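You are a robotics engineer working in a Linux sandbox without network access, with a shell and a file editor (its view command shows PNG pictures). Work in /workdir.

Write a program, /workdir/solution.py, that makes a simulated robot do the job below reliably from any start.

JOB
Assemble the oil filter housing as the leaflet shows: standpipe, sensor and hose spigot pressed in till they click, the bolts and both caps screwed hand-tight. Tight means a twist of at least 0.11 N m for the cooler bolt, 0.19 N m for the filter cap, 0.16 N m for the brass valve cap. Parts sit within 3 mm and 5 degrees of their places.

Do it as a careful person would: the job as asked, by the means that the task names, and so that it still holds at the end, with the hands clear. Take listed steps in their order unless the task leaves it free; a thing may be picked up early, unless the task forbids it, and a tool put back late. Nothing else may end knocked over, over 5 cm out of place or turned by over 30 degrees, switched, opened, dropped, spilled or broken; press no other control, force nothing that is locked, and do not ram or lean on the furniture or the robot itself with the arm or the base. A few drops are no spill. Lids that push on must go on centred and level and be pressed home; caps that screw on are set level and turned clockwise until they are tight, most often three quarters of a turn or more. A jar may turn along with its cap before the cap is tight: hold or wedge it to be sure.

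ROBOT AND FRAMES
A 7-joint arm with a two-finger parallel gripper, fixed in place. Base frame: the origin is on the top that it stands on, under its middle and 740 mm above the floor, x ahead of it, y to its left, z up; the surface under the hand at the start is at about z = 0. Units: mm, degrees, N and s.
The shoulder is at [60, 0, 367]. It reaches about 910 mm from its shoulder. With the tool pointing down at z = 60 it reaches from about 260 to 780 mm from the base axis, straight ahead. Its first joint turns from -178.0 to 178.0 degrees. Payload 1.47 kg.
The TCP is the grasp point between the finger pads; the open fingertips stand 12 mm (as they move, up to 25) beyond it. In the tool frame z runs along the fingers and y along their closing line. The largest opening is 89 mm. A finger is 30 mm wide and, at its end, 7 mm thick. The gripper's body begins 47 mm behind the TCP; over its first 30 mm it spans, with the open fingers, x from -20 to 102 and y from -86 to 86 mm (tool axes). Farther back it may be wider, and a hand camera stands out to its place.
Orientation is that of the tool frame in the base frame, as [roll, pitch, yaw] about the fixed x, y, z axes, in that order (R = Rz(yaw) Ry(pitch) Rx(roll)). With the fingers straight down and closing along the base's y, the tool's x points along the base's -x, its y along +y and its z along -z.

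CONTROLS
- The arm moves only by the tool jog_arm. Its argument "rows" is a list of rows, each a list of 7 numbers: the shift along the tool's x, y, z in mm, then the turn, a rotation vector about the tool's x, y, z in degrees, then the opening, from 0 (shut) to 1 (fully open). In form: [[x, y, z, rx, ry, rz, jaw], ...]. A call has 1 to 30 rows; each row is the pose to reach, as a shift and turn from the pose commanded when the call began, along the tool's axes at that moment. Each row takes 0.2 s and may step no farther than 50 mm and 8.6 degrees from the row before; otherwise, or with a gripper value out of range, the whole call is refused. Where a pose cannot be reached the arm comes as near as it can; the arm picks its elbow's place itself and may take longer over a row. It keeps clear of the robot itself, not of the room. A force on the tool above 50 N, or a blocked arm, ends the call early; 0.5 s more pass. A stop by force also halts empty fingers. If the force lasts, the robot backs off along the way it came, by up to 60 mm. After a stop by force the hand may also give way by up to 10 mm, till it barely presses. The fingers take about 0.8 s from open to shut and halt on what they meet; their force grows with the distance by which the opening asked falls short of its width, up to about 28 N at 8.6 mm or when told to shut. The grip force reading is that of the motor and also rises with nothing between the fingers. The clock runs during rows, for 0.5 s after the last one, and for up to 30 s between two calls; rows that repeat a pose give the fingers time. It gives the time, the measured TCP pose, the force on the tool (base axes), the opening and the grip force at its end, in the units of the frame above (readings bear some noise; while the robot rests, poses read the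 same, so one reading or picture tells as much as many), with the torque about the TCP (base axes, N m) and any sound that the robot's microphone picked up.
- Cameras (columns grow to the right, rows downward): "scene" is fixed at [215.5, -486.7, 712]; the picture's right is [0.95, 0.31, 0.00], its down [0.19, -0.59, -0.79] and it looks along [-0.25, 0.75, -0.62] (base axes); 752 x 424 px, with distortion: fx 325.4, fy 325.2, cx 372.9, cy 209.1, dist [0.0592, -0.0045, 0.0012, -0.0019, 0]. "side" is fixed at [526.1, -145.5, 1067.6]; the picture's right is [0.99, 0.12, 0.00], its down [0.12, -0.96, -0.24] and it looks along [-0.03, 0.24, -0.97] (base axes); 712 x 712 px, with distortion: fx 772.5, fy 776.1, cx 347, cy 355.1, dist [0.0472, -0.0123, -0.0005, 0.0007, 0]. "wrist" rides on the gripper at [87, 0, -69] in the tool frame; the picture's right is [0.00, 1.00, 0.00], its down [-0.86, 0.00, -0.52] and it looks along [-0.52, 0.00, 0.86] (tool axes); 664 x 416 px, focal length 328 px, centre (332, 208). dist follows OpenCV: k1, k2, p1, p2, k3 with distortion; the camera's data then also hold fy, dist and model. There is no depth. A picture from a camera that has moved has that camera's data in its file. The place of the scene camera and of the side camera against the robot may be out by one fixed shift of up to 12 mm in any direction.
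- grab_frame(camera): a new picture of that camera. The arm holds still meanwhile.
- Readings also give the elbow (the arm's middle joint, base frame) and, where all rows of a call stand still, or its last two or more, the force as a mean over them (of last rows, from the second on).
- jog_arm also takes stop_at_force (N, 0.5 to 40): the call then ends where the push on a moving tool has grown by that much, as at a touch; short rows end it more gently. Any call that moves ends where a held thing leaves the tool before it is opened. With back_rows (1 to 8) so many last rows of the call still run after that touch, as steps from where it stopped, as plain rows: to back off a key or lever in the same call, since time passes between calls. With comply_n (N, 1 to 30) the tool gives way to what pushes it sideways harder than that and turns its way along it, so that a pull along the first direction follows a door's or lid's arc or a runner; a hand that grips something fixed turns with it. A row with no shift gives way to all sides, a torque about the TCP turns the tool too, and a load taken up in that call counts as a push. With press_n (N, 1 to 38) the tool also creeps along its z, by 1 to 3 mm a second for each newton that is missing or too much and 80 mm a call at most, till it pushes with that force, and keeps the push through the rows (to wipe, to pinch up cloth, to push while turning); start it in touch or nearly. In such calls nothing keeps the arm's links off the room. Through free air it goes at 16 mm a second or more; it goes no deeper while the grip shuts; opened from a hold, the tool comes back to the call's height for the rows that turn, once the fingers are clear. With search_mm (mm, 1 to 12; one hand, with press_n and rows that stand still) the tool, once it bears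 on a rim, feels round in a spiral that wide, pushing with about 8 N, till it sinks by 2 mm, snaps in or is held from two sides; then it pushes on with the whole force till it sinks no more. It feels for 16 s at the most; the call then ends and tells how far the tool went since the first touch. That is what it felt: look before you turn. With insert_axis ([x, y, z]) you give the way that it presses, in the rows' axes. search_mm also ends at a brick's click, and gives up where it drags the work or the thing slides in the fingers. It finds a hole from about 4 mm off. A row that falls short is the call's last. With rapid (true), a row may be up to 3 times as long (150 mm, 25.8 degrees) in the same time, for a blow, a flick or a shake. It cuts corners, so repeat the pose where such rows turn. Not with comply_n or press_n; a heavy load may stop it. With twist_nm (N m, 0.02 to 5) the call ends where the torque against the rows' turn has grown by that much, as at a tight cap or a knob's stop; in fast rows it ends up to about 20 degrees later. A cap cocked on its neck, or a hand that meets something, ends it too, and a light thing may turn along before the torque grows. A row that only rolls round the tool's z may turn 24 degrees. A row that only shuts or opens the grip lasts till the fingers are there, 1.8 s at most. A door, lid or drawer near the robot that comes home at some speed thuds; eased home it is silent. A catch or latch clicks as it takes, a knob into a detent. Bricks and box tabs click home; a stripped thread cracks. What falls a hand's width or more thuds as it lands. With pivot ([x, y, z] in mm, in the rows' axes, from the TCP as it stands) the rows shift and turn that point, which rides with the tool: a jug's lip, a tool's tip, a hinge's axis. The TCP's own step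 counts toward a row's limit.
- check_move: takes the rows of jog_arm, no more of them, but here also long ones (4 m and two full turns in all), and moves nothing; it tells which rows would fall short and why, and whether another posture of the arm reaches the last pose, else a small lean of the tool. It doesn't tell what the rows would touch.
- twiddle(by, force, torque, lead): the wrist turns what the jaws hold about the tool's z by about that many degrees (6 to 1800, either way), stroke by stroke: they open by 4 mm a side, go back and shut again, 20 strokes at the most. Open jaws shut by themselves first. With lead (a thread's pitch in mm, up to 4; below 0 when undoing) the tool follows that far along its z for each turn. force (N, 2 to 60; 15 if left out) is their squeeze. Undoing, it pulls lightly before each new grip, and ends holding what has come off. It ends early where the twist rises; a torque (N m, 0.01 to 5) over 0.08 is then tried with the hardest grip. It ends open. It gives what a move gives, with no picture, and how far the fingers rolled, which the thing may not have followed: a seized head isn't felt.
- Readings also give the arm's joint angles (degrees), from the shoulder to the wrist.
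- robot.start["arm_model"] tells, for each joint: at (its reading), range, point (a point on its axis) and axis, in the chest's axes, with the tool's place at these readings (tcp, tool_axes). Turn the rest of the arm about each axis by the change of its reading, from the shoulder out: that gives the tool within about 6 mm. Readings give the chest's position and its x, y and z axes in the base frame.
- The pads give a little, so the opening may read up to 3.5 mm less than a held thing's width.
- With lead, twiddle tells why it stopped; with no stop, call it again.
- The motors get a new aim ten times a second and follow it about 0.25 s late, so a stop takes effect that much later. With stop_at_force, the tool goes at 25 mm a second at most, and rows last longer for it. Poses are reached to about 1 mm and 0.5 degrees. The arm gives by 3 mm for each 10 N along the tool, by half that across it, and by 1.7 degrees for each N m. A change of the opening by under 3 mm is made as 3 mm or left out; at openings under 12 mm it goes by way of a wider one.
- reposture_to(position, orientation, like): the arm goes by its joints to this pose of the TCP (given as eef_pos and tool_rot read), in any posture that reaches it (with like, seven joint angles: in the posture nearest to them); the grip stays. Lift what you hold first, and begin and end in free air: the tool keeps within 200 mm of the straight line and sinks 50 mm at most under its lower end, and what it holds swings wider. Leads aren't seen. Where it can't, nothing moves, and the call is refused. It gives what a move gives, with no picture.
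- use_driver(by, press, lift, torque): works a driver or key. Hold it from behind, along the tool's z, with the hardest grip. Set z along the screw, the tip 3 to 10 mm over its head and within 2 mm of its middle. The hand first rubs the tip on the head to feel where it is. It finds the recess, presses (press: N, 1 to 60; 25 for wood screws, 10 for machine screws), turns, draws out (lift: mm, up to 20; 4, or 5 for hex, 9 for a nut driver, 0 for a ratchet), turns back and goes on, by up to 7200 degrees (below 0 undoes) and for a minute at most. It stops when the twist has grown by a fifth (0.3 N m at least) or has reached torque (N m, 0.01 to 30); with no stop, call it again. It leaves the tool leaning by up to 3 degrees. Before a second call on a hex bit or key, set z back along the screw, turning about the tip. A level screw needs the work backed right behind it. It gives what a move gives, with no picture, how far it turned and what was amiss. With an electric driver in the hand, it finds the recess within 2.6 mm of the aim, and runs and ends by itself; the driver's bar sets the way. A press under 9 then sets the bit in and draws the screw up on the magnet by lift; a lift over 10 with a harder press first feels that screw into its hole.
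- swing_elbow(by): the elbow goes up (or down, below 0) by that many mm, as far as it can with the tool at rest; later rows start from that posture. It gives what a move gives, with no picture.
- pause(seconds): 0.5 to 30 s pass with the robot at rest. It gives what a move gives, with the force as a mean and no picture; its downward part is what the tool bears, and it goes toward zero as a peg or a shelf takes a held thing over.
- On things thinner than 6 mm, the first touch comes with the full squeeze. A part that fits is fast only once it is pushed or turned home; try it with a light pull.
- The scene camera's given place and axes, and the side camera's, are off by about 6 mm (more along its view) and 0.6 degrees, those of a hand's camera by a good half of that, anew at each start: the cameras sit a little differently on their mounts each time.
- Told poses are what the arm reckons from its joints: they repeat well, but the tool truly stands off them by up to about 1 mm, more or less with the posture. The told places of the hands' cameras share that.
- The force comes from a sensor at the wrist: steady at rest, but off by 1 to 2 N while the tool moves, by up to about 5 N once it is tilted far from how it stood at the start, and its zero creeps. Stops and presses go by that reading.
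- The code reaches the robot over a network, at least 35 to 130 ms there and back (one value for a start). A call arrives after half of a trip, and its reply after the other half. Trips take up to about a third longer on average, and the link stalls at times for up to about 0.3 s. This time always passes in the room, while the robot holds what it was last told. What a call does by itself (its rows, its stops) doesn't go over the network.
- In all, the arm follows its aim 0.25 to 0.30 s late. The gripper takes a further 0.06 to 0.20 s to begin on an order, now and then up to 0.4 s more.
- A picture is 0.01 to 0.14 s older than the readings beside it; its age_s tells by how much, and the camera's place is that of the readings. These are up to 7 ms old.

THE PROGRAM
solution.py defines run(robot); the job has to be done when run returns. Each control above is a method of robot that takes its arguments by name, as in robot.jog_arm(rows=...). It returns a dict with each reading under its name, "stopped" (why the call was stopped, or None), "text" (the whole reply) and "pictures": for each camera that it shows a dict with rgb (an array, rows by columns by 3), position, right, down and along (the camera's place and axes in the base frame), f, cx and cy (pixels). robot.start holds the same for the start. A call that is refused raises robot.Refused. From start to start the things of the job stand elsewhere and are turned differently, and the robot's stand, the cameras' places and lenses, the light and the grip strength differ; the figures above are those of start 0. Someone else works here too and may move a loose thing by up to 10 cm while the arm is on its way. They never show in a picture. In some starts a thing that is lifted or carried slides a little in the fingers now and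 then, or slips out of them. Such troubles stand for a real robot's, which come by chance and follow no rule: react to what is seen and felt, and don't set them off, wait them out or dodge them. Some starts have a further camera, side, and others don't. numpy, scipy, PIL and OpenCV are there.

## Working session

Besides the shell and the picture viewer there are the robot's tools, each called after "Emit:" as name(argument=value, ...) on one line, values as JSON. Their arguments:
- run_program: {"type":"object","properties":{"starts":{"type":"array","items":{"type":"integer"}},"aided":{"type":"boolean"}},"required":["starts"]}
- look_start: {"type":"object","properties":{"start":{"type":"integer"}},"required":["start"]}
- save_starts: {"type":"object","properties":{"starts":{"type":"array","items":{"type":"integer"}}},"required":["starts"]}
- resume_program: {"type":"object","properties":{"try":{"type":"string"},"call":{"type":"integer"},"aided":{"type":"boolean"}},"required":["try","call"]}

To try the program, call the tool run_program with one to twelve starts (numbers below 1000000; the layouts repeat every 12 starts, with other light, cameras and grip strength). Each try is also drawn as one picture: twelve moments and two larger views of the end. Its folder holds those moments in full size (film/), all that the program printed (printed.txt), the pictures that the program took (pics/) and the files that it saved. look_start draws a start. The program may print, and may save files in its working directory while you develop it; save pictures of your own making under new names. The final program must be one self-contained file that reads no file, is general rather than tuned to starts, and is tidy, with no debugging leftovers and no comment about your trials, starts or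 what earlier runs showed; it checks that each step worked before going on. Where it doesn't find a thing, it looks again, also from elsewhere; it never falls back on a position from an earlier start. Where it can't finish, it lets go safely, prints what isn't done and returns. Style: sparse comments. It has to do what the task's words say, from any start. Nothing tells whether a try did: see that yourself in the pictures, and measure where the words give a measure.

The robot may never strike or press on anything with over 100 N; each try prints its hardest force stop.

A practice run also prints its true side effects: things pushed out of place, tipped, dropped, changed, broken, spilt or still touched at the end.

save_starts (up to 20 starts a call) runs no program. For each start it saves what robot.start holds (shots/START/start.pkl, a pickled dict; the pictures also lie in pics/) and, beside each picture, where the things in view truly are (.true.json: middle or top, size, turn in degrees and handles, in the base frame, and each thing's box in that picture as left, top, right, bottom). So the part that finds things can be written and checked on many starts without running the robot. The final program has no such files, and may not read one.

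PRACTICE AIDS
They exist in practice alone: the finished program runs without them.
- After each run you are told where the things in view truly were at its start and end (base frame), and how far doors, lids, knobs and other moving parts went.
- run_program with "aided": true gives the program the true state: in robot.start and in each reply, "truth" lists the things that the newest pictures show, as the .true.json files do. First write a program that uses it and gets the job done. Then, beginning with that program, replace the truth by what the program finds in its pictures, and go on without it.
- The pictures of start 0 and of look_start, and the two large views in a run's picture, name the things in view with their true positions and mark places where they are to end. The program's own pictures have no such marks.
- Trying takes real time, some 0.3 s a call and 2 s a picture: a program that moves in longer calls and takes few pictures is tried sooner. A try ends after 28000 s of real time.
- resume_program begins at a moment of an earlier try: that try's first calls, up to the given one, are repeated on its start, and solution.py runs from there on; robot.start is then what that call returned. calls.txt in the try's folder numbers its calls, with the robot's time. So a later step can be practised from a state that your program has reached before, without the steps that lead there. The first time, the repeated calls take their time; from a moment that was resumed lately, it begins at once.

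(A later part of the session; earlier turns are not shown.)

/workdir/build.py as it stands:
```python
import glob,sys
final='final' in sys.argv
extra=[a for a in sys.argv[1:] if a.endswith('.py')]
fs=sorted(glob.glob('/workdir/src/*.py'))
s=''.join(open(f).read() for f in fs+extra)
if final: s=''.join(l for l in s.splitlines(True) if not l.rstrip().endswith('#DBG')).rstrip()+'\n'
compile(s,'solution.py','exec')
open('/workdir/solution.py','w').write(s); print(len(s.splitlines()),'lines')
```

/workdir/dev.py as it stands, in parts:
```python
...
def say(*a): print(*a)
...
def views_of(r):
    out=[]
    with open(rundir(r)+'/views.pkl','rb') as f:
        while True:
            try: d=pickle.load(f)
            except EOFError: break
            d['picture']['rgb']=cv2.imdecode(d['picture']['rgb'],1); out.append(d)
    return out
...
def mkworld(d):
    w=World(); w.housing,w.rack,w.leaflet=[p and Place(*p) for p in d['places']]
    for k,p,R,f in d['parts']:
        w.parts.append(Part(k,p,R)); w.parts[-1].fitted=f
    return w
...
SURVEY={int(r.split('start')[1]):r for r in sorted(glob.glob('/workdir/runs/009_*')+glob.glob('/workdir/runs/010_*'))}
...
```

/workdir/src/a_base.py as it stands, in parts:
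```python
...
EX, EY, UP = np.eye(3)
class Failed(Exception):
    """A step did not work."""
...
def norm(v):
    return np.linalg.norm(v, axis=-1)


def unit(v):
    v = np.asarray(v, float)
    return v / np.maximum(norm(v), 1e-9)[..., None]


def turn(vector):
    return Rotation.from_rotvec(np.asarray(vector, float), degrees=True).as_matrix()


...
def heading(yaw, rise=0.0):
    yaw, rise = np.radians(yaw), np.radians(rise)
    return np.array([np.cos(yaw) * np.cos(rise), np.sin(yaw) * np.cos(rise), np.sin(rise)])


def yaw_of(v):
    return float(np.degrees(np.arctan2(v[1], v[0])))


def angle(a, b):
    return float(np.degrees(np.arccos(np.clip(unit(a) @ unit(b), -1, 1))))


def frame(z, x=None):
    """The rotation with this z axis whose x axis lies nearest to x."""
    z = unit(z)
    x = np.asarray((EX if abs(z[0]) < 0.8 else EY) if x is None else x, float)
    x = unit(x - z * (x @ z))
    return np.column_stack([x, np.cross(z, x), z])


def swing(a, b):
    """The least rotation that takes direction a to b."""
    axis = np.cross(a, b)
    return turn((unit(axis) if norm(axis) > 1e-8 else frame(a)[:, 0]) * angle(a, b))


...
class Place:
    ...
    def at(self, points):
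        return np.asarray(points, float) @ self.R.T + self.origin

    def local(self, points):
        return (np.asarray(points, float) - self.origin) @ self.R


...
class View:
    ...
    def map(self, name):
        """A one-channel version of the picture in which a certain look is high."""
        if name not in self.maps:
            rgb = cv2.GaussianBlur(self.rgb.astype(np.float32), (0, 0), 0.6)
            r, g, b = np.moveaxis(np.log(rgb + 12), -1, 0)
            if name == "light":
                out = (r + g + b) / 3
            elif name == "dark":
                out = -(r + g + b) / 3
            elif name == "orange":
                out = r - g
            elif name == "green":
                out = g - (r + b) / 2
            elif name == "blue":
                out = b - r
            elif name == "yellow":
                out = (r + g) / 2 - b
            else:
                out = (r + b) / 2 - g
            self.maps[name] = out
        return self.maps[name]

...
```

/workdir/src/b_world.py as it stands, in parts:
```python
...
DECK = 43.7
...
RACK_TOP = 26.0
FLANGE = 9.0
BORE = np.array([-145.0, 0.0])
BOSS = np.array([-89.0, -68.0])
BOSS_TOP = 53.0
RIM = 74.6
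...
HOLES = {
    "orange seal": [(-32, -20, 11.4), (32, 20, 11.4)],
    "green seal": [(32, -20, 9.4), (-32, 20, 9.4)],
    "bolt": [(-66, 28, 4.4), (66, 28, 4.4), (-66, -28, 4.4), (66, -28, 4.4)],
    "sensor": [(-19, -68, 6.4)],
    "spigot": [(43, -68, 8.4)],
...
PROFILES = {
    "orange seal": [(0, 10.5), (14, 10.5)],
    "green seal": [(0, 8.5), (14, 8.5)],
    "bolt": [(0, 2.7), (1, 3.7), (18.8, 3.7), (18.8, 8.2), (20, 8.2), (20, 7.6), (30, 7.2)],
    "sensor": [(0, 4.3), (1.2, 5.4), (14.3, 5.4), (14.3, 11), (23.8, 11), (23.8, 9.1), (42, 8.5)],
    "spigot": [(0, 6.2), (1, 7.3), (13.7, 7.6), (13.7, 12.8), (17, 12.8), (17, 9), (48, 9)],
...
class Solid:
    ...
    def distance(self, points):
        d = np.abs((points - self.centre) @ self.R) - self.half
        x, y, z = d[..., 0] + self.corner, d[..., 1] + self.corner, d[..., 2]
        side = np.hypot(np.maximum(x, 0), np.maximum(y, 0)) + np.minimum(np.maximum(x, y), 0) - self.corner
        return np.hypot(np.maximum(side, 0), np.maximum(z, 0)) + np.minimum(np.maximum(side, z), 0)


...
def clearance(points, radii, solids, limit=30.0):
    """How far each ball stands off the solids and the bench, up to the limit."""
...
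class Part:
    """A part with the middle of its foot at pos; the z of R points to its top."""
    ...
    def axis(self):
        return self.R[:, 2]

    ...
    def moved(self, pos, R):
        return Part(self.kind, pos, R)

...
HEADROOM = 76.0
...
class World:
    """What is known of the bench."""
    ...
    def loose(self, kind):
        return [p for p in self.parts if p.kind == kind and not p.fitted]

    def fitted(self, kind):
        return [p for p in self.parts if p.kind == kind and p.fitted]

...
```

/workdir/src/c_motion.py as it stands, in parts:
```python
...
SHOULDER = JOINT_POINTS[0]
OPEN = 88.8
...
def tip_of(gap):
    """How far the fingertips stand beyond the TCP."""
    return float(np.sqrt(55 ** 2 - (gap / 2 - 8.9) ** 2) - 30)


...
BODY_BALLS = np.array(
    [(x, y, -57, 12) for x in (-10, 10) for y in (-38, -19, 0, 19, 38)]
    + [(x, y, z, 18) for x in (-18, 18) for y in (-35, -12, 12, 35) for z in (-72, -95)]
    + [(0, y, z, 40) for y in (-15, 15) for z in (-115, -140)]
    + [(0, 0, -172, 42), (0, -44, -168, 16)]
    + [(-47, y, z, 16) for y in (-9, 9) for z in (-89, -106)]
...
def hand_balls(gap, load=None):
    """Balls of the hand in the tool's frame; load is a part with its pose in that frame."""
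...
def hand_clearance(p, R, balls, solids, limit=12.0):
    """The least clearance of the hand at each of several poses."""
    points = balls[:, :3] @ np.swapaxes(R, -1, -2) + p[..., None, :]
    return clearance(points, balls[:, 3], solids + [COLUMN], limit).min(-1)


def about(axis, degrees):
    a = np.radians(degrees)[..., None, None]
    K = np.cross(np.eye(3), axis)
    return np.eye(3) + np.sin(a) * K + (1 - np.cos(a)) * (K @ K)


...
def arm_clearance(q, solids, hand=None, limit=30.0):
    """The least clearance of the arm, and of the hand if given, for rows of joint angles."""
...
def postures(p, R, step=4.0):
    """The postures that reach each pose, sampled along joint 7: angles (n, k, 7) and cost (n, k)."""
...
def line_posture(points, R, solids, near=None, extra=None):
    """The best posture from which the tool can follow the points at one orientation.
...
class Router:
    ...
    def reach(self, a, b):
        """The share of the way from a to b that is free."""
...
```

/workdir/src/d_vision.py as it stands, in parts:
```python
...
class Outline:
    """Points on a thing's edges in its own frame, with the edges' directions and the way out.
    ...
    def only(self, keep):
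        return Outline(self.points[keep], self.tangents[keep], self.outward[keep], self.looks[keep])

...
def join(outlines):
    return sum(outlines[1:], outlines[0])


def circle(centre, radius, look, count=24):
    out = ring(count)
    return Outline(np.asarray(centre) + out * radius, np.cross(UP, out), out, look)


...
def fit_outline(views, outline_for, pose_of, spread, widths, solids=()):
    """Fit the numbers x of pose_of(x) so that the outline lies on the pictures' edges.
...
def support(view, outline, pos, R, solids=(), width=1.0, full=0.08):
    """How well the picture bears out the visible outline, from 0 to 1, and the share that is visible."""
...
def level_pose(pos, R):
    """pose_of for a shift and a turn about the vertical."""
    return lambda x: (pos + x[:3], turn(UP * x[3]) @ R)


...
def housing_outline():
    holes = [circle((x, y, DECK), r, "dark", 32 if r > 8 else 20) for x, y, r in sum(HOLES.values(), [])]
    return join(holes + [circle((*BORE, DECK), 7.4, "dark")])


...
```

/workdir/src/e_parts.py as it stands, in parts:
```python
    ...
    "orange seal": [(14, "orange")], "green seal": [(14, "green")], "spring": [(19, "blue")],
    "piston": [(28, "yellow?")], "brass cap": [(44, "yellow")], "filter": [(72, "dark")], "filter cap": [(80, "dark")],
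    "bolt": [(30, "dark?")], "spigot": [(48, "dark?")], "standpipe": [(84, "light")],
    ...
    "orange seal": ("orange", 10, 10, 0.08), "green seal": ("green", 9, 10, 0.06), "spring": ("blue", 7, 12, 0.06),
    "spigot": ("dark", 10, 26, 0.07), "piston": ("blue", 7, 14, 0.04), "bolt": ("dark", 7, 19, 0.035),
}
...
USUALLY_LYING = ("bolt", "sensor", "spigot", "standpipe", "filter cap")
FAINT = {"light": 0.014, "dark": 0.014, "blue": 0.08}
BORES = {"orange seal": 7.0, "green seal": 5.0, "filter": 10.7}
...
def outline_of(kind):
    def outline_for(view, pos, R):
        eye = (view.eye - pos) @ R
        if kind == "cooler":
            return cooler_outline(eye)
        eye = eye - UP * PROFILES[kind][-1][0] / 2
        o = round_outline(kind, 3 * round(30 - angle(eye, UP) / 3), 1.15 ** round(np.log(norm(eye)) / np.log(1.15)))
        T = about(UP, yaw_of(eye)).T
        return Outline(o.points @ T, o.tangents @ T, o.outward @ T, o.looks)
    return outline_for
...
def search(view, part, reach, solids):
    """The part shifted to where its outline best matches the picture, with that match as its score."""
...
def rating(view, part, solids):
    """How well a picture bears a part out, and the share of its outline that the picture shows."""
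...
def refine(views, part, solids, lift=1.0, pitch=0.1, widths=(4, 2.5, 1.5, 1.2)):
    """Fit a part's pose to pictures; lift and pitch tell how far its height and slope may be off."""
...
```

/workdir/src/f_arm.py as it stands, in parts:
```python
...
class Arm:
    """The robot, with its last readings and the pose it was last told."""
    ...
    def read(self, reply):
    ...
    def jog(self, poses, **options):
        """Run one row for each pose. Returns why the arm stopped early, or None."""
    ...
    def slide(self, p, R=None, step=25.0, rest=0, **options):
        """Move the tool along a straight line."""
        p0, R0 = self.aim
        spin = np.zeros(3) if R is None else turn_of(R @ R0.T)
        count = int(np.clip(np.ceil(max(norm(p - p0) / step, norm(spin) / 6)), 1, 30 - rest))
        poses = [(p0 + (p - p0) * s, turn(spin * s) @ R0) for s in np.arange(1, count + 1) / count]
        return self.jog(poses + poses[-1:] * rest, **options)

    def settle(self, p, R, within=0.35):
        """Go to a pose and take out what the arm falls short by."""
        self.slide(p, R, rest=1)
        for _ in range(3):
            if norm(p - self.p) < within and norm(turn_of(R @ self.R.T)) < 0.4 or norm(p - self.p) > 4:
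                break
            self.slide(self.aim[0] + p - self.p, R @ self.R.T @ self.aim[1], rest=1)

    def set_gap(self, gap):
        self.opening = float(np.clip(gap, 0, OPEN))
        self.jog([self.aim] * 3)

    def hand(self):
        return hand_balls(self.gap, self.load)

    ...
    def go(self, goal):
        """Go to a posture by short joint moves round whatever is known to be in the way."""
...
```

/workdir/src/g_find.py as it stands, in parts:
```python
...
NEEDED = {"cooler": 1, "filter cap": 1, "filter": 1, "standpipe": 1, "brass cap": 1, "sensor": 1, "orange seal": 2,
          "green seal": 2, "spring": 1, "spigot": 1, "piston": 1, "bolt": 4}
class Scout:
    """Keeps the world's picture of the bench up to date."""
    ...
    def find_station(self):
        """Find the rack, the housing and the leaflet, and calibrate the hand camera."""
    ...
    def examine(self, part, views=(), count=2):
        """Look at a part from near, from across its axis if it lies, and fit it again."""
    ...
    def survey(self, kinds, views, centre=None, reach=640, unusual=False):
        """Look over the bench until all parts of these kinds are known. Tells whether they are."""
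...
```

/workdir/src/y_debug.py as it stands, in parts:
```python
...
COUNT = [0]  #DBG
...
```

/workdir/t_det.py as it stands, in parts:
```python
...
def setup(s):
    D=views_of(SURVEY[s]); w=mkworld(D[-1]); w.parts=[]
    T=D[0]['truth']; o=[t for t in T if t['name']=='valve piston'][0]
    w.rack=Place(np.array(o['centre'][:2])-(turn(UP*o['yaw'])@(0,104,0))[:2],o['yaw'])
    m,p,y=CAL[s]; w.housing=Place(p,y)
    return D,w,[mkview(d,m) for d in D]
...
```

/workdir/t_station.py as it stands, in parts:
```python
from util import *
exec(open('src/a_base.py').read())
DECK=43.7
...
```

View /workdir/v/a.png

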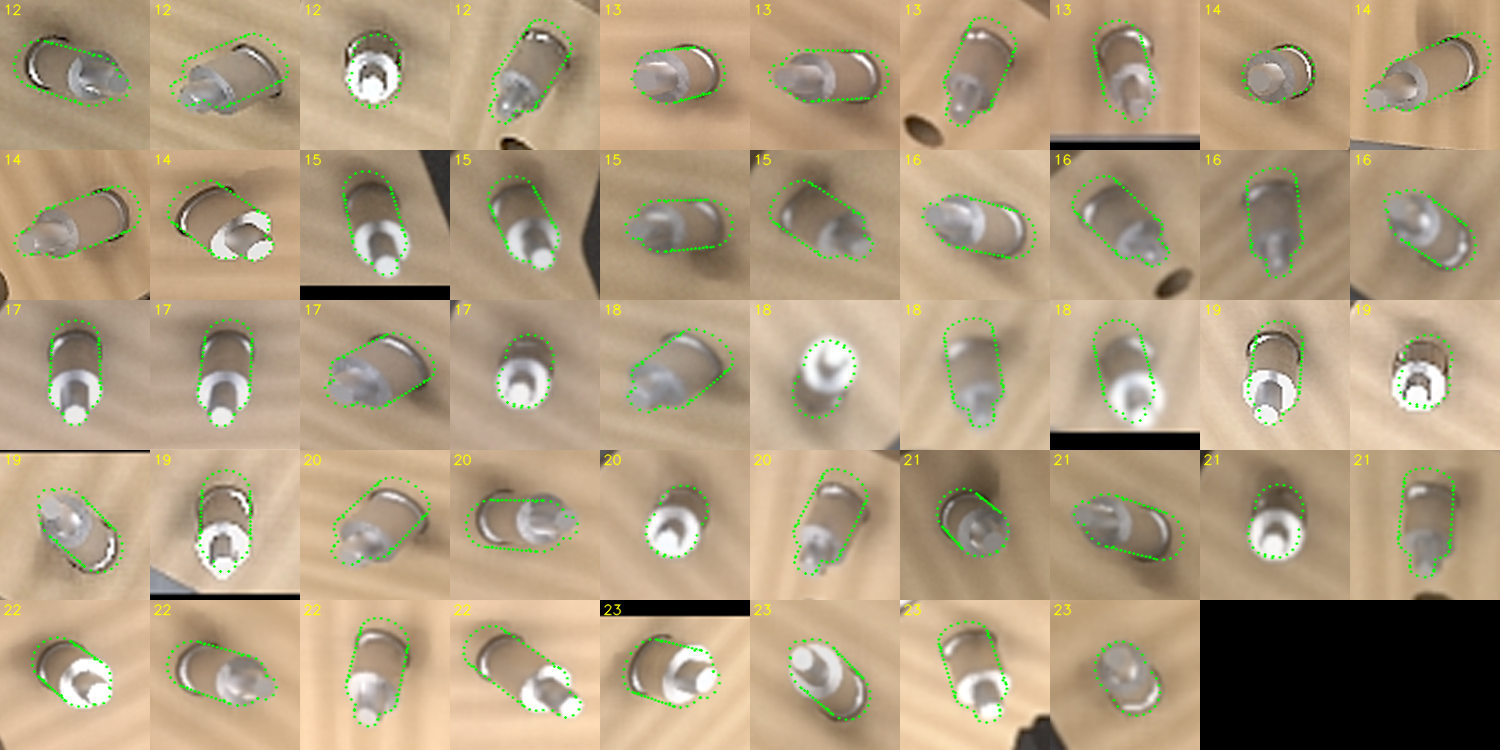

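```bash
cd /workdir && python3 - <<'E'
s=open('src/e_parts.py').read()
s=s.replace('"piston": [(28, "yellow?")]','"piston": [(28, "light?")]')
s=s.replace('''        T = about(UP, yaw_of(eye)).T
''','''        if kind == "piston" and R[2, 2] > 0.9 and abs(pos[2] - RACK_TOP) < 9:
            # Its polished side mirrors the wood; only the shoulder and the stub stand out.
            o = o.only(o.points[:, 2] > 20.5) + circle(UP * 20, 7, "grey")
            o = Outline(o.points, o.tangents, o.outward, "grey").only((o.points[:, 0] > -5.5) | (o.points[:, 2] > 20.5))
        T = about(UP, yaw_of(eye)).T
''')
s=s.replace('"blue": 0.08}','"blue": 0.08, "grey": 0.015}').replace('"piston": ("blue", 7, 14, 0.04)','"piston": ("grey", 7, 20, 0.04)')
open('src/e_parts.py','w').write(s)
s=open('src/a_base.py').read()
s=s.replace('elif name == "blue":','elif name in ("blue", "grey"):')
open('src/a_base.py','w').write(s)
E
cat > /tmp/a.py <<'E'
exec(open('/workdir/t_det.py').read().split("if __name__")[0])
for s in sorted(SURVEY):
    D,w,V=setup(s); p=Part('piston',w.rack.at((0,104,21)),np.eye(3)); sol=w.solids()
    vs=sorted([v for v in V if norm(v.eye-p.pos)<400 and rating(v,p,sol)[1]>.55],key=lambda v:norm(v.eye-p.pos))[:4]
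    e=Part('piston',w.rack.at((108,104,21)),np.eye(3))
    print(s,[round(refine([v],p,sol).score,2) for v in vs],refine(vs,p,sol).pos-p.pos,'empty',[round(refine([v],e,sol).score,2) for v in vs])
E
python3 /tmp/a.py
cat > src/h_plan.py <<'E'


# ---------------------------------------------------------------- choosing grips

# The stretch of each part's axis that may be gripped, and its width there.
GRIPPED = {
    "orange seal": (0, 14, 21), "green seal": (0, 14, 17), "cooler": (14, 47, 57), "bolt": (19, 30, 16),
    "sensor": (24, 42, 17.6), "spigot": (17, 48, 18), "standpipe": (15, 75, 20.2), "piston": (0, 20, 14),
    "spring": (0, 19, 13), "brass cap": (11, 44, 26), "filter": (0, 72, 47), "filter cap": (15, 63, 58.5),
}
PAD = (15.5, 40.0)


class Seat:
    """Where a part goes: its foot at rest, the height to pass over, and the rim that the fingers stay above."""

    def __init__(self, kind, pos, R, mouth, rim, least):
        self.part, self.mouth, self.rim, self.least = Part(kind, pos, R), mouth, rim, least
        self.round = kind != "cooler"
        self.replaces = []


class Grip:
    """A way to hold a part: its pose in the tool's frame, and how wide the fingers stand."""

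    def __init__(self, held, width, cost=0.0):
        self.held, self.width, self.cost = held, width, cost

    def tool_poses(self, part, spins):
        R = part.R @ about(UP, np.asarray(spins, float)) @ self.held.R.T
        return part.pos - R @ self.held.pos, R

    def reach_down(self):
        """The lowest height along the part's axis to which the fingertips reach."""
        corners = np.array([(x, 0, tip_of(self.width)) for x in (-PAD[0], PAD[0])])
        return float(((corners - self.held.pos) @ self.held.axis).min())


def grips(part, floor, lowest, leans, most=7):
    """Grips across a part's axis whose fingertips stay above the floor and above that height on the part."""
    low, high, width = GRIPPED[part.kind]
    tip, out = tip_of(width), []
    heights = np.linspace(low, high, int(high - low) + 1)
    wider = [] if part.kind == "cooler" else [
        (s, b) for (s0, r0), (s1, r1) in zip(PROFILES[part.kind], PROFILES[part.kind][1:]) if min(r0, r1) > width / 2 + 1
        for s in np.linspace(s0, s1, 4) for b in np.linspace(-1, 1, 9) * np.sqrt(min(r0, r1) ** 2 - width ** 2 / 4)]
    wider = np.array(wider or [(1e3, 0)])
    for lean in leans:
        R = turn(EY * (180 - lean))
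        along, across = R[[0, 2], 2], R[[0, 2], 0]
        s, b = (a.ravel() for a in np.meshgrid(np.arange(low - 14, high + 16, 1.5 if high - low < 35 else 3),
                                               np.arange(-30, 30.1, 1 if width < 30 else 3)))
        foot = (0, tip) - s[:, None] * along - b[:, None] * across

        def inside(points, margin):
            x, z = np.moveaxis(foot[:, None] + points[:, :1] * along + points[:, 1:] * across, -1, 0)
            return (np.abs(x) < PAD[0] + margin) & (z < tip + margin) & (z > tip - PAD[1] - margin)

        touch = inside(np.column_stack([heights, 0 * heights]), -1.5)
        length = touch.sum(1)
        centre = touch @ heights / np.maximum(length, 1)
        edge = np.array([PAD[0], -PAD[0]])
        corner_s, corner_b = s[:, None] + edge * along[0], b[:, None] + edge * across[0]
        side = np.sign(across[1] + 1e-9) * np.sqrt(max(0.0, 1 - part.axis[2] ** 2))
        over = (part.pos[2] + corner_s * part.axis[2] - corner_b * side).min(1) - floor
        x, z = (foot + centre[:, None] * along).T
        cost = (2.5 * np.maximum(0, 1 - length / min(18, high - low)) + np.maximum(0, 1 - (tip - z) / min(12, width / 2))
                + np.abs(x) / 40 + np.abs(centre - part.length / 2) / 60 + np.maximum(0, 2.2 - over) * 0.4
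                + np.maximum(0, lowest[1] - corner_s.min(1)) * 0.12)
        good = (length >= min(4, high - low)) & (over > 1.0) & (corner_s.min(1) > lowest[0]) & ~inside(wider, 1.3).any(1)
        taken = []
        for i in np.flatnonzero(good)[np.argsort(cost[good])]:
            if all(norm(foot[i] - foot[j]) > max(3.5, (high - low) / 7) for j in taken):
                grip = Grip(Part(part.kind, (foot[i, 0], 0, foot[i, 1]), R), width, cost[i])
                if clearance(BODY_BALLS[:, :3] + UP * 1000, BODY_BALLS[:, 3],
                             grip.held.moved(grip.held.pos + UP * 1000, R).solids()).min() > 3:
                    out.append(grip)
                taken.append(i)
                if len(taken) == most:
                    break
    return out


def pose_costs(p, R, solids):
    """What it costs the arm to reach each pose; infinite where it cannot."""
    out = np.full(len(p), np.inf)
    for i in range(0, len(p), 200):
        q, cost = postures(p[i:i + 200], R[i:i + 200], 12.0)
        rows, best = np.arange(len(q))[:, None], np.argsort(cost, 1)[:, :10:2]
        q, cost = q[rows, best], cost[rows, best]
        some = np.isfinite(cost)
        if some.any():
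            room = arm_clearance(q[some], solids)
            cost[some] += np.where(room > 3, (30 - room) / 15, np.inf)
        out[i:i + 200] = cost.min(1)
    return out


def tightness(room, least):
    return np.where(room > least, 1.5 / (np.maximum(room, least) + 0.3), np.inf)


class Move:
    """A straight way in: the tool's orientation, its points from high to deep, and the posture at the first."""

    def __init__(self, grip, R, points, q, opening=None):
        self.grip, self.R, self.points, self.q, self.opening = grip, R, points, q, opening


class Planner:
    def __init__(self, arm, world):
        self.arm, self.world = arm, world

    def way_in(self, p, R, hand, solids, rise=0.0, straight=0.0):
        """Points from over the clutter down to a pose, and the posture to begin in, or None."""
        lowest = p[2] + (hand[:, :3] @ R[2] - hand[:, 3]).min()
        height = max(HEADROOM + 8 - lowest, rise + 12, 45)
        inward = unit((SHOULDER - p) * (1, 1, 0))
        ways = [UP, unit(UP - R[:, 2]), UP + inward * 0.5, UP - inward * 0.5, unit(UP * 0.4 - R[:, 2])]
        here = hand_clearance(p, R, hand, solids)
        for way in ways:
            turning = p + UP * straight
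            points = np.array([turning + way * (height - straight) / max(way[2], 0.55), turning, p])
            points = np.vstack([points[0], (points[0] + turning) / 2, points[1:]])
            dense = np.vstack([np.linspace(a, b, 8) for a, b in zip(points, points[1:])])
            room = hand_clearance(dense, R[None], hand, solids)
            if room.min() < min(here - 0.3, 2.5) or room[0] < 5:
                continue
            found = line_posture(points, R, solids, self.arm.q)
            if found is not None:
                return points, found[0][0]
        return None

    def depth(self, grip, seat):
        """How far short of its seat a part has to be let go for the fingers to stay above the rim."""
        return max(0.0, seat.rim + 1.2 - seat.part.pos[2] - grip.reach_down())

    def placings(self, grip, seat, solids, spins):
        p, R = grip.tool_poses(seat.part, spins)
        p = p + UP * self.depth(grip, seat)
        room = np.minimum(*(hand_clearance(p, R, hand_balls(gap), solids) for gap in (grip.width, min(OPEN, grip.width + 8))))
        return p, R, tightness(room, 0.6)

    def place(self, grip, seat, without=()):
        """The way to bring a part held in that grip to its seat, or None."""
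        solids = self.world.solids(without)
        p, R, cost = self.placings(grip, seat, solids, np.arange(0, 360, 7.5 if seat.round else 180))
        some = np.isfinite(cost)
        cost[some] += pose_costs(p[some], R[some], solids)
        for i in np.argsort(cost)[:min(10, np.isfinite(cost).sum())]:
            rise = seat.mouth - seat.part.pos[2] - self.depth(grip, seat)
            lowest = (p[i] + R[i] @ grip.held.pos)[2]
            way = self.way_in(p[i], R[i], hand_balls(min(OPEN, grip.width + 8)), solids,
                              max(rise, HEADROOM - lowest), rise + 8)
            if way is not None:
                return Move(grip, R[i], *way)
        return None

    def pick(self, part, seat, skip=0):
        """The way to take a part so that it can then be brought to its seat, or None."""
        solids = self.world.solids([part])
        lying = abs(part.axis[2]) < 0.7
        part = part.moved(part.pos, frame(part.axis, UP)) if lying else part
        floor = max(self.world.floor(part.middle) if not lying else 0.0, 0.0)
        free = seat.rim + 1.2 - seat.part.pos[2]
        leans = ((55, 62, 69, 76, 83, 90, 98, -35, -45, -55) if lying else (0, 12, -12, 24, -24, 35, -35, 45, -45, 58))
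        spins = (np.array([0, 180]) + np.array([[0], [12], [-12], [25], [-25]])).ravel() if lying else (
            np.arange(0, 360, 15) if seat.round else (0, 180))
        options, arm_costs = [], {}

        def arm_cost(key, p, R, cost):
            known = arm_costs.setdefault(key, np.full(len(p), np.nan))
            some = np.isfinite(cost) & np.isnan(known)
            known[some] = pose_costs(p[some], R[some], solids)
            return np.where(np.isfinite(cost), cost + known, np.inf)

        for grip in grips(part, floor, (free - seat.least, free), leans):
            lean = round(angle(grip.held.axis, EX))
            p, R = grip.tool_poses(part, spins)
            cost, openings = np.full(len(p), np.inf), np.zeros(len(p))
            for extra, penalty in ((14, 0.0), (6, 0.8)):
                opening = min(OPEN, grip.width + extra)
                tried = tightness(hand_clearance(p, R, hand_balls(opening), solids), 0.7) + penalty
                openings, cost = np.where(tried < cost, opening, openings), np.minimum(tried, cost)
            cost = arm_cost(("pick", lean), p, R, cost + np.abs(R[:, 2, 1]) * 4)
            if np.isfinite(cost).any():
                there = arm_cost(("place", lean), *self.placings(grip, seat, solids, np.arange(0, 360, 15 if seat.round else 180)))
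                options += [(cost[i] + there.min() + grip.cost + (0 if lying else abs(lean - 90) / 30), grip, p[i], R[i], openings[i])
                            for i in np.argsort(cost)[:3]]
        options = sorted((o for o in options if np.isfinite(o[0])), key=lambda o: o[0])
        placeable = {}
        for cost, grip, p, R, opening in options[:40]:
            way = self.way_in(p, R, hand_balls(opening, grip.held), self.world.solids([part, *self.same(part)]), 0, 8 * (part.kind in ("piston", "spring")))
            if way is None:
                continue
            if grip not in placeable:
                placeable[grip] = self.place(grip, seat, self.same(part))
            if placeable[grip] is not None and (skip := skip - 1) < 0:
                say("pick", part.kind, "cost", round(cost, 1), "lean", 90 - round(angle(grip.held.axis, EX)), "short", round(self.depth(grip, seat), 1), "open", opening, "of", len(options))  #DBG
                return Move(grip, R, *way, opening)
        return None

    def same(self, part):
        return [p for p in self.world.parts if p.kind == part.kind and norm(p.pos - part.pos) < 1e-6]
E
cat > t_plan.py <<'E'
exec(open('/workdir/t_det.py').read().split("if __name__")[0])
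E
```

```text
12 [0.96, 0.93, 0.95, 0.91] [-1.1   1.11  0.  ] empty [0.0, 0.0, 0.0, 0.0]
13 [0.95, 0.93, 0.97, 0.92] [-0.1   0.06 -0.67] empty [0.0, 0.0, 0.28, 0.0]
14 [0.95, 0.93, 0.94, 0.95] [ 0.38  0.33 -0.1 ] empty [0.19, 0.16, 0.0, 0.0]
15 [0.93, 0.94, 0.93, 0.92] [0.06 0.3  0.17] empty [0.0, 0.0, 0.0, 0.2]
16 [0.92, 0.94, 0.93, 0.92] [ 0.06 -0.28 -0.58] empty [0.0, 0.42, 0.22, 0.18]
17 [0.92, 0.93, 0.92, 0.95] [-0.15 -0.23 -0.58] empty [0.0, 0.2, 0.0, 0.33]
18 [0.9, 0.74, 0.88, 0.9] [ 0.02 -0.73 -0.08] empty [0.0, 0.0, 0.0, 0.31]
19 [0.95, 0.93, 0.94, 0.96] [-0.6  -1.34 -0.17] empty [0.0, 0.0, 0.0, 0.2]
20 [0.92, 0.94, 0.96, 0.92] [-1.57  0.52 -0.09] empty [0.0, 0.0, 0.28, 0.0]
21 [0.95, 0.93, 0.95, 0.92] [ 0.74  0.6  -0.58] empty [0.0, 0.0, 0.49, 0.25]
22 [0.97, 0.93, 0.94, 0.96] [ 0.24 -0.09 -0.13] empty [0.0, 0.0, 0.0, 0.0]
23 [0.96, 0.96, 0.94, 0.94] [ 0.46  0.73 -1.52] empty [0.0, 0.0, 0.27, 0.0]
```

```bash
cd /workdir && python3 - <<'E'
s=open('src/h_plan.py').read()
s=s.replace('''        solids = self.world.solids([part])
        lying = abs(part.axis[2]) < 0.7
        part = part.moved(part.pos, frame(part.axis, UP)) if lying else part
        floor = max(self.world.floor(part.middle) if not lying else 0.0, 0.0)
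''','''        solids, lying = self.world.solids([part]), abs(part.axis[2]) < 0.7
        if lying:
            part.R = frame(part.axis, UP)
        floor = self.world.floor(part.pos + part.axis * np.mean(GRIPPED[part.kind][:2]))
''')
s=s.replace('''hand_balls(opening, grip.held), self.world.solids([part, *self.same(part)]), 0, 8 * (part.kind in ("piston", "spring")))''','''hand_balls(opening, grip.held), solids, 0, 8)''')
s=s.replace("self.place(grip, seat, self.same(part))","self.place(grip, seat, [part])")
s=s[:s.index("\n    def same(")]
s=s.replace("        self.replaces = []\n","")
open('src/h_plan.py','w').write(s)
E
cat > src/j_job.py <<'E'


# ---------------------------------------------------------------- the job

def seats_of(world, kind):
    h = world.housing
    if kind in ("orange seal", "green seal"):
        rows = [(x, y, DECK - 10, DECK, DECK, 4) for x, y, _ in HOLES[kind]]
    elif kind == "bolt":
        rows = [(x, y, DECK + FLANGE - 18.8, DECK + FLANGE, DECK + FLANGE, 9) for x, y, _ in HOLES[kind]]
    elif kind in ("sensor", "spigot"):
        rows = [(x, y, DECK - 14, DECK, DECK, 4) for x, y, _ in HOLES[kind]]
    else:
        rows = [{"cooler": (0, 0, DECK, DECK + 6, DECK + FLANGE, 0), "standpipe": (*BORE, DECK - 10, RIM, RIM, 2),
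                 "piston": (*BOSS, DECK - 14, BOSS_TOP, BOSS_TOP, 12), "spring": (*BOSS, DECK + 6, BOSS_TOP + 6, BOSS_TOP + 5, 3),
                 "brass cap": (*BOSS, DECK, 70, BOSS_TOP, 0), "filter": (*BORE, DECK + 4, DECK + 75, RIM, 0),
                 "filter cap": (*BORE, RIM - 10.5, DECK + 77, RIM, 0)}[kind]]
    return [Seat(kind, h.at((x, y, z)), h.R, mouth, rim, least) for x, y, z, mouth, rim, least in rows]


class Job:
    def __init__(self, robot):
        self.world = World()
        self.arm = Arm(robot, self.world)
        self.scout = Scout(self.arm, self.world)
        self.planner = Planner(self.arm, self.world)

    def refit(self, part, view):
        """Fit a part to a new picture too. Returns None if it is not where it was."""
        solids = [s for s in self.world.solids([part]) if s.distance(part.middle) < 250]
        alone = refine([view], search(view, part, 5, solids), solids, 0.3)
        say("refit", part.kind, round(alone.score, 2), alone.middle - part.middle, round(angle(alone.axis, part.axis), 1))  #DBG
        if alone.score < 0.55:
            return False
        if norm(alone.middle - part.middle) > 3 or angle(alone.axis, part.axis) > 9:
            part.views = []
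        part.views = sorted(part.views + [view], key=lambda v: norm(v.eye - part.middle))[:4]
        several = len(part.views) > 1
        lying = abs(part.axis[2]) < 0.7
        found = refine(part.views, alone, solids, 1.5 if several and lying else 0.2, 6 if several and lying else 0.1, (2.5, 1.5, 1.2))
        part.pos, part.R, part.score = found.pos, found.R, found.score
        say("   ->", part.middle, "rise", round(90 - angle(part.axis, UP), 1), round(part.score, 2), len(part.views))  #DBG
        return True

    def take(self, part, seat):
        arm, world = self.arm, self.world
        if abs(part.axis[2]) < 0.7:
            self.refit(part, self.scout.examine(part, part.views, 1)[-1])
        move = self.planner.pick(part, seat)
        if move is None:
            raise Failed(f"there is no way to take the {part.kind}")
        arm.set_gap(max(move.opening, min(OPEN, move.grip.width + 40)))
        arm.go(move.q)
        arm.slide(move.points[0], move.R)
        before = part.moved(part.pos, part.R)
        self.refit(part, arm.view())
        T = swing(before.axis, part.axis) if seat.round else part.R @ before.R.T
        R, points = T @ move.R, move.points + (part.middle + T @ (move.points[-1] - before.middle) - move.points[-1])
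        arm.opening = move.opening
        arm.slide(points[1], R)
        arm.settle(points[2], R)
        stop = arm.slide(points[3] + arm.aim[0] - points[2], step=3, rest=1, stop_at_force=5)
        say("down", stop, arm.p - points[3], arm.force)  #DBG
        p, R = arm.p, arm.R
        arm.set_gap(0)
        say("shut", arm.gap, arm.reply["finger_force"], arm.force, arm.p - p)  #DBG
        pos, axis = R.T @ (part.pos - p), R.T @ part.axis
        held = Part(part.kind, pos, swing(axis, axis * (1, 0, 1)) @ R.T @ part.R)
        held.pos = (pos + axis * part.length / 2) * (1, 0, 1) - held.axis * part.length / 2
        world.parts.remove(part)
        arm.load = held
        arm.slide(points[2], step=6)
        arm.slide(points[0])
        say("lifted", arm.gap, arm.force)  #DBG
        return Grip(held, arm.gap)

    def check_hold(self, view):
        arm, held = self.arm, self.arm.load

        def pose_of(x):
            R = arm.R @ turn(EY * x[3]) @ held.R
            return arm.p + arm.R @ (held.middle + x[:3]) - R[:, 2] * held.length / 2, R

        x = fit_outline([view], outline_of(held.kind), pose_of, (1.5, 0.4, 1.5, 4), (4, 2.5, 1.5, 1.2))
        say("in hand", x, rating(view, held.moved(*pose_of(x)), []))  #DBG
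        return x

    def bring(self, grip, seat):
        arm, world = self.arm, self.world
        move = self.planner.place(grip, seat)
        if move is None:
            raise Failed("no way to seat")
        arm.go(move.q)
        arm.slide(move.points[0], move.R)
        arm.slide(move.points[1])
        arm.settle(move.points[2], move.R)
        view = arm.view()
        self.check_hold(view)
        carried = grip.held.moved(arm.p + arm.R @ grip.held.pos, arm.R @ grip.held.R)
        outline = housing_outline()
        h = world.housing
        solids = world.solids() + carried.solids()
        x = fit_outline([view], lambda *_: outline, level_pose(h.origin, h.R), (1, 1, 1, 0.2), (3, 2, 1.2), solids)
        say("housing shift", x, support(view, outline, h.origin + x[:3], h.R, solids))  #DBG
        return move, x[:3]
E
cat > x_try.py <<'E'
NAMES={'cooler bolt':'bolt','white standpipe':'standpipe','oil pressure sensor':'sensor','filter cap':'filter cap','oil filter':'filter','new oil cooler':'cooler','large orange seal':'orange seal','small green seal':'green seal','valve piston':'piston','valve spring':'spring','brass valve cap':'brass cap'}
def tell(job,kind):
    h=job.world.housing
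    r=job.arm.robot.grab_frame(camera='side'); COUNT[0]+=1
    say('TRUTH',[(h.local(t['centre']).round(1).tolist(),t.get('tilt'),t.get('foot_top_z')) for t in r.get('truth',[]) if NAMES.get(t['name'])==kind and norm(h.local(t['centre'])[:2]-(-50,-20))<140])
def probe(job,kind,seat,force=6):
    arm,world=job.arm,job.world
    part=min(world.loose(kind),key=lambda p:norm(p.pos-seat.part.pos))
    grip=job.take(part,seat)
    move,shift=job.bring(grip,seat)
    shift[2]=0
    arm.settle(move.points[2]+shift,move.R)
    stop=arm.slide(move.points[3]+shift+arm.aim[0]-move.points[2]-shift,step=2,rest=2,stop_at_force=force)
    say('insert',kind,stop,'foot',world.housing.local(arm.p+arm.R@grip.held.pos),'F',arm.force,'gap',arm.gap)
    arm.aim=(arm.p,arm.R) if stop else arm.aim
    arm.set_gap(min(OPEN,grip.width+9)); arm.load=None
    arm.slide(move.points[2],step=8); arm.slide(move.points[0])
    p=seat.part.moved(seat.part.pos,seat.part.R); p.fitted=True; world.parts.append(p)
    arm.view(); tell(job,kind)
    return p
def press(job,part,force):
    arm,world=job.arm,job.world
    arm.set_gap(0)
    top=part.pos+UP*part.length
    best=None
    solids=world.solids([part])
    for yaw in range(0,360,30):
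        R=frame(-UP,heading(yaw)); p=top+UP*25
        if hand_clearance(p,R,hand_balls(0),solids)<.2: continue
        f=line_posture(np.array([p+UP*50,p]),R,solids,arm.q)
        if f and (best is None or f[1]<best[0]): best=(f[1],R,f[0][0],p)
    _,R,q,p=best
    arm.go(q); arm.settle(p+UP*20,R)
    stop=arm.slide(p-UP*8,step=3,rest=1,stop_at_force=3)
    say('touch',stop,'tip z',arm.p[2]-tip_of(0),arm.force)
    for f in force:
        stop=arm.jog([arm.aim]*10,press_n=f)
        say('press',f,stop,'tip z',arm.p[2]-tip_of(0),arm.force,arm.reply['text'].split('\n')[-1][:200] if 'click' in arm.reply['text'] else '')
    arm.slide(p+UP*50); tell(job,part.kind)
def run(robot):
    job=Job(robot); world=job.world
    views=job.scout.find_station()
    job.scout.survey(list(NEEDED),views)
    for kind in ('orange seal','green seal'):
        for seat in seats_of(world,kind):
            p=probe(job,kind,seat)
            if len(world.fitted(kind))==1: press(job,p,(5,15))
    p=probe(job,'cooler',seats_of(world,'cooler')[0],10)
    for seat in seats_of(world,'bolt'):
        p=probe(job,'bolt',seat)
    for kind in ('sensor','spigot','standpipe'):
        p=probe(job,kind,seats_of(world,kind)[0]); press(job,p,(8,16,24,34))
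    for kind in ('piston','spring','brass cap','filter','filter cap'):
        p=probe(job,kind,seats_of(world,kind)[0])
E
python3 build.py x_try.py; cat > t_plan.py <<'E'
exec(open('/workdir/t_det.py').read().split("if __name__")[0])
class FakeArm: q=np.array([20,0,0,110,0,70,0.])
D=views_of(glob.glob('runs/011_start16')[0]); w=mkworld(D[-1]); pl=Planner(FakeArm,w)
w.parts.append(Part('piston',w.rack.at((0,104,21)),np.eye(3)))
for kind in ('orange seal','green seal','cooler','bolt','sensor','spigot','standpipe','piston','spring','brass cap','filter','filter cap'):
    for seat in seats_of(w,kind):
        part=w.loose(kind)[0]; t0=time.time(); m=pl.pick(part,seat); print(kind,m is not None,round(time.time()-t0,1))
        w.parts.remove(part); seat.part.fitted=True; w.parts.append(seat.part)
E
export OMP_NUM_THREADS=1; python3 t_plan.py
```

```text
1968 lines
pick orange seal cost 4.0 lean 0 short 2.7 open 35.0 of 54
orange seal True 0.2
pick orange seal cost 4.0 lean 0 short 2.7 open 35.0 of 54
orange seal True 0.2
pick green seal cost 3.9 lean 0 short 2.7 open 31.0 of 54
green seal True 0.2
pick green seal cost 3.9 lean 0 short 2.7 open 31.0 of 54
green seal True 0.2
pick cooler cost 0.4 lean 0 short 0.0 open 71.0 of 102
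cooler True 0.2
pick bolt cost 5.1 lean -35 short 8.9 open 30.0 of 1
bolt True 0.1
bolt False 0.0
pick bolt cost 6.6 lean 90 short 2.0 open 30.0 of 4
bolt True 0.1
bolt False 0.0
sensor False 0.1
spigot False 0.1
pick standpipe cost 2.7 lean 69 short 0.0 open 34.2 of 9
standpipe True 0.2
pick piston cost 4.6 lean 0 short 11.5 open 28.0 of 66
piston True 0.2
pick spring cost 3.2 lean 12 short 0.0 open 27.0 of 120
spring True 0.3
pick brass cap cost 0.9 lean -12 short 0.0 open 40.0 of 189
brass cap True 0.4
pick filter cost 0.6 lean 0 short 0.0 open 61.0 of 210
filter True 0.4
pick filter cap cost 1.8 lean 76 short 0.0 open 72.5 of 31
filter cap True 0.4
```

```bash
cd /workdir && cat > t_why.py <<'E'
def why(pl,part,seat,leans=(55,62,69,76,83,90,98,-25,-35,-45,-55)):
    w=pl.world; solids=w.solids([part]); free=seat.rim+1.2-seat.part.pos[2]
    floor=w.floor(part.pos+part.axis*np.mean(GRIPPED[part.kind][:2]))
    lying=abs(part.axis[2])<.7
    if lying: part.R=frame(part.axis,UP)
    spins=(np.array([0,180])+np.array([[0],[12],[-12],[25],[-25]])).ravel() if lying else np.arange(0,360,15)
    print(part.kind,'at',w.housing.local(part.middle),'base',part.middle,'yaw',round(yaw_of(part.axis)-w.housing.yaw),'rise',round(90-angle(part.axis,UP)),'floor',floor)
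    for lean in leans:
        G=grips(part,floor,(free-seat.least,free),[lean]); row=[]
        for g in G[:7]:
            p,R=g.tool_poses(part,spins); room=hand_clearance(p,R,hand_balls(g.width+6),solids); a=room>.7
            b=np.isfinite(pose_costs(p[a],R[a],solids)).sum() if a.any() else 0
            p,R,c=pl.placings(g,seat,solids,np.arange(0,360,15)); c=np.isfinite(c); d=np.isfinite(pose_costs(p[c],R[c],solids)).sum() if c.any() else 0
            row.append(f'{g.cost:.1f}:{a.sum()}({room.max():.0f})/{b}|{c.sum()}/{d}')
        print('  ',lean,' '.join(row))
E
cat > /tmp/a.py <<'E'
exec(open('/workdir/t_det.py').read().split("if __name__")[0]); exec(open('t_why.py').read())
class FakeArm: q=np.array([20,0,0,110,0,70,0.])
D=views_of(glob.glob('runs/011_start16')[0]); w=mkworld(D[-1]); pl=Planner(FakeArm,w)
for k in ('orange seal','green seal','cooler'):
    for p in w.loose(k): w.parts.remove(p)
w.parts.append(seats_of(w,'cooler')[0].part)
for p,seat in zip(w.loose('bolt'),seats_of(w,'bolt')): why(pl,p,seat)
for k in ('sensor','spigot'): why(pl,w.loose(k)[0],seats_of(w,k)[0])
E
python3 /tmp/a.py
```

```text
bolt at [ 115.62 -248.83    8.03] base [570.9  -14.21   8.03] yaw 89 rise 0 floor 0.0
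   55 
   62 
   69 
   76 2.6:1(2)/1|0/0 3.4:1(2)/1|0/0
   83 1.3:1(2)/1|0/0 1.6:1(2)/1|0/0 2.3:1(2)/1|0/0
   90 0.9:1(2)/1|0/0 1.4:1(2)/1|0/0 1.4:3(6)/3|0/0 1.6:1(4)/1|0/0 1.8:3(6)/3|0/0 2.2:1(2)/1|0/0 2.6:3(5)/3|0/0
   98 1.1:1(3)/1|0/0 1.6:1(3)/1|0/0 1.8:1(3)/1|0/0 2.8:3(4)/3|0/0
   -25 2.9:0(-9)/0|15/15
   -35 3.8:0(0)/0|15/15
   -45 
   -55 
bolt at [380.97  -4.92   7.14] base [835.79 230.18   7.14] yaw 74 rise -1 floor 0.0
   55 
   62 
   69 
   76 
   83 1.8:1(2)/0|2/0 2.1:1(2)/0|2/0 2.7:1(2)/0|2/0
   90 1.1:1(2)/0|1/0 1.6:1(2)/0|1/0 1.9:3(4)/0|1/0 2.4:1(2)/0|2/0
   98 1.2:1(2)/0|0/0 1.6:1(2)/0|0/0 1.8:1(4)/0|0/0 2.2:1(2)/0|0/0
   -25 3.1:1(4)/0|15/15
   -35 4.2:1(2)/0|15/15
   -45 
   -55 
bolt at [204.32 205.38   8.22] base [658.76 440.16   8.22] yaw 150 rise 0 floor 0.0
   55 
   62 
   69 
   76 2.6:0(-2)/0|3/3 3.3:0(-2)/0|3/3
   83 1.2:1(1)/0|3/3 1.6:1(3)/0|3/3 2.3:0(-1)/0|3/3
   90 0.9:1(2)/0|0/0 1.3:1(2)/0|0/0 1.4:3(6)/1|1/1 1.6:3(4)/1|1/1 1.8:3(6)/1|1/1 2.1:1(2)/0|2/2 2.6:3(6)/1|2/2
   98 1.0:1(2)/0|0/0 1.5:1(2)/0|0/0 1.7:3(4)/1|0/0 2.0:1(2)/0|0/0 2.9:3(6)/1|0/0
   -25 2.8:0(-42)/0|15/15
   -35 3.8:0(-26)/0|13/13
   -45 
   -55 
bolt at [24.38 57.73 15.57] base [479.09 292.18  15.57] yaw -35 rise -2 floor 8.0
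   55 
   62 
   69 
   76 
   83 1.7:0(-17)/0|6/5 2.0:0(-14)/0|6/5 2.6:0(-19)/0|6/5
   90 1.1:0(-18)/0|2/2 1.6:0(-15)/0|2/2 1.9:0(-19)/0|4/3 2.4:0(-20)/0|4/3
   98 1.1:0(-17)/0|0/0 1.6:0(-14)/0|0/0 1.8:0(-19)/0|0/0 2.8:0(-20)/0|0/0
   -25 3.1:0(-18)/0|15/15
   -35 4.1:0(-14)/0|15/15
   -45 
   -55 
sensor at [-12.78  77.23  11.14] base [441.89 311.61  11.14] yaw -15 rise -7 floor 0.0
   55 
   62 
   69 
   76 
   83 2.0:0(-5)/0|7/7 2.9:0(-5)/0|8/7
   90 1.4:0(-4)/0|7/5 2.1:0(-3)/0|7/6 2.4:0(-5)/0|7/6 3.0:0(-4)/0|7/6
   98 1.2:0(-4)/0|0/0 1.6:0(-3)/0|0/0 1.9:0(-3)/0|0/0 2.4:0(-5)/0|0/0 2.7:0(-4)/0|0/0 3.0:0(-4)/0|4/0
   -25 1.8:0(-19)/0|15/15 2.6:0(-22)/0|16/16 3.0:0(-24)/0|18/18
   -35 2.0:0(-13)/0|13/13 2.9:0(-12)/0|13/13 3.2:0(-14)/0|14/14
   -45 2.6:0(-3)/0|10/10 3.5:0(-5)/0|10/10
   -55 
spigot at [139.72 121.87  11.42] base [594.31 356.53  11.42] yaw 8 rise -8 floor 0.0
   55 2.2:0(-2)/0|15/12 2.9:0(-1)/0|15/12 2.9:0(-2)/0|12/11
   62 2.3:0(-3)/0|14/10 3.2:0(-2)/0|15/11
   69 1.8:0(-4)/0|14/9 2.8:0(-2)/0|14/9
   76 1.3:0(-4)/0|14/8 2.3:0(-3)/0|14/8
   83 0.8:0(-5)/0|5/5 1.0:0(-4)/0|8/6 1.4:0(-3)/0|8/6 2.3:0(-2)/0|14/8
   90 0.6:0(-5)/0|4/4 0.7:0(-5)/0|5/5 0.9:0(-4)/0|5/5 1.6:0(-3)/0|5/5 2.3:0(-2)/0|6/6 3.2:0(-1)/0|7/6
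   98 0.4:0(-6)/0|0/0 0.6:0(-5)/0|0/0 0.8:0(-5)/0|0/0 0.9:0(-4)/0|0/0 1.0:0(-3)/0|0/0 1.7:0(-3)/0|0/0 2.2:0(-1)/0|0/0
   -25 0.6:0(-13)/0|15/15 0.8:0(-13)/0|17/17 1.3:0(-11)/0|20/20 2.3:0(-11)/0|24/24 2.7:0(-8)/0|14/14 3.2:0(-10)/0|24/24
   -35 1.5:0(-4)/0|13/13 1.8:0(-3)/0|15/15 2.2:0(-2)/0|17/17 3.1:0(-1)/0|13/13 3.2:0(-2)/0|13/13 3.2:0(-0)/0|19/19
   -45 1.9:0(-4)/0|13/13 2.2:0(-2)/0|15/15 3.0:0(-1)/0|15/15 3.5:0(-1)/0|13/13
   -55 2.2:0(-2)/0|7/7 2.9:0(-1)/0|8/8 2.9:0(-2)/0|7/7
```

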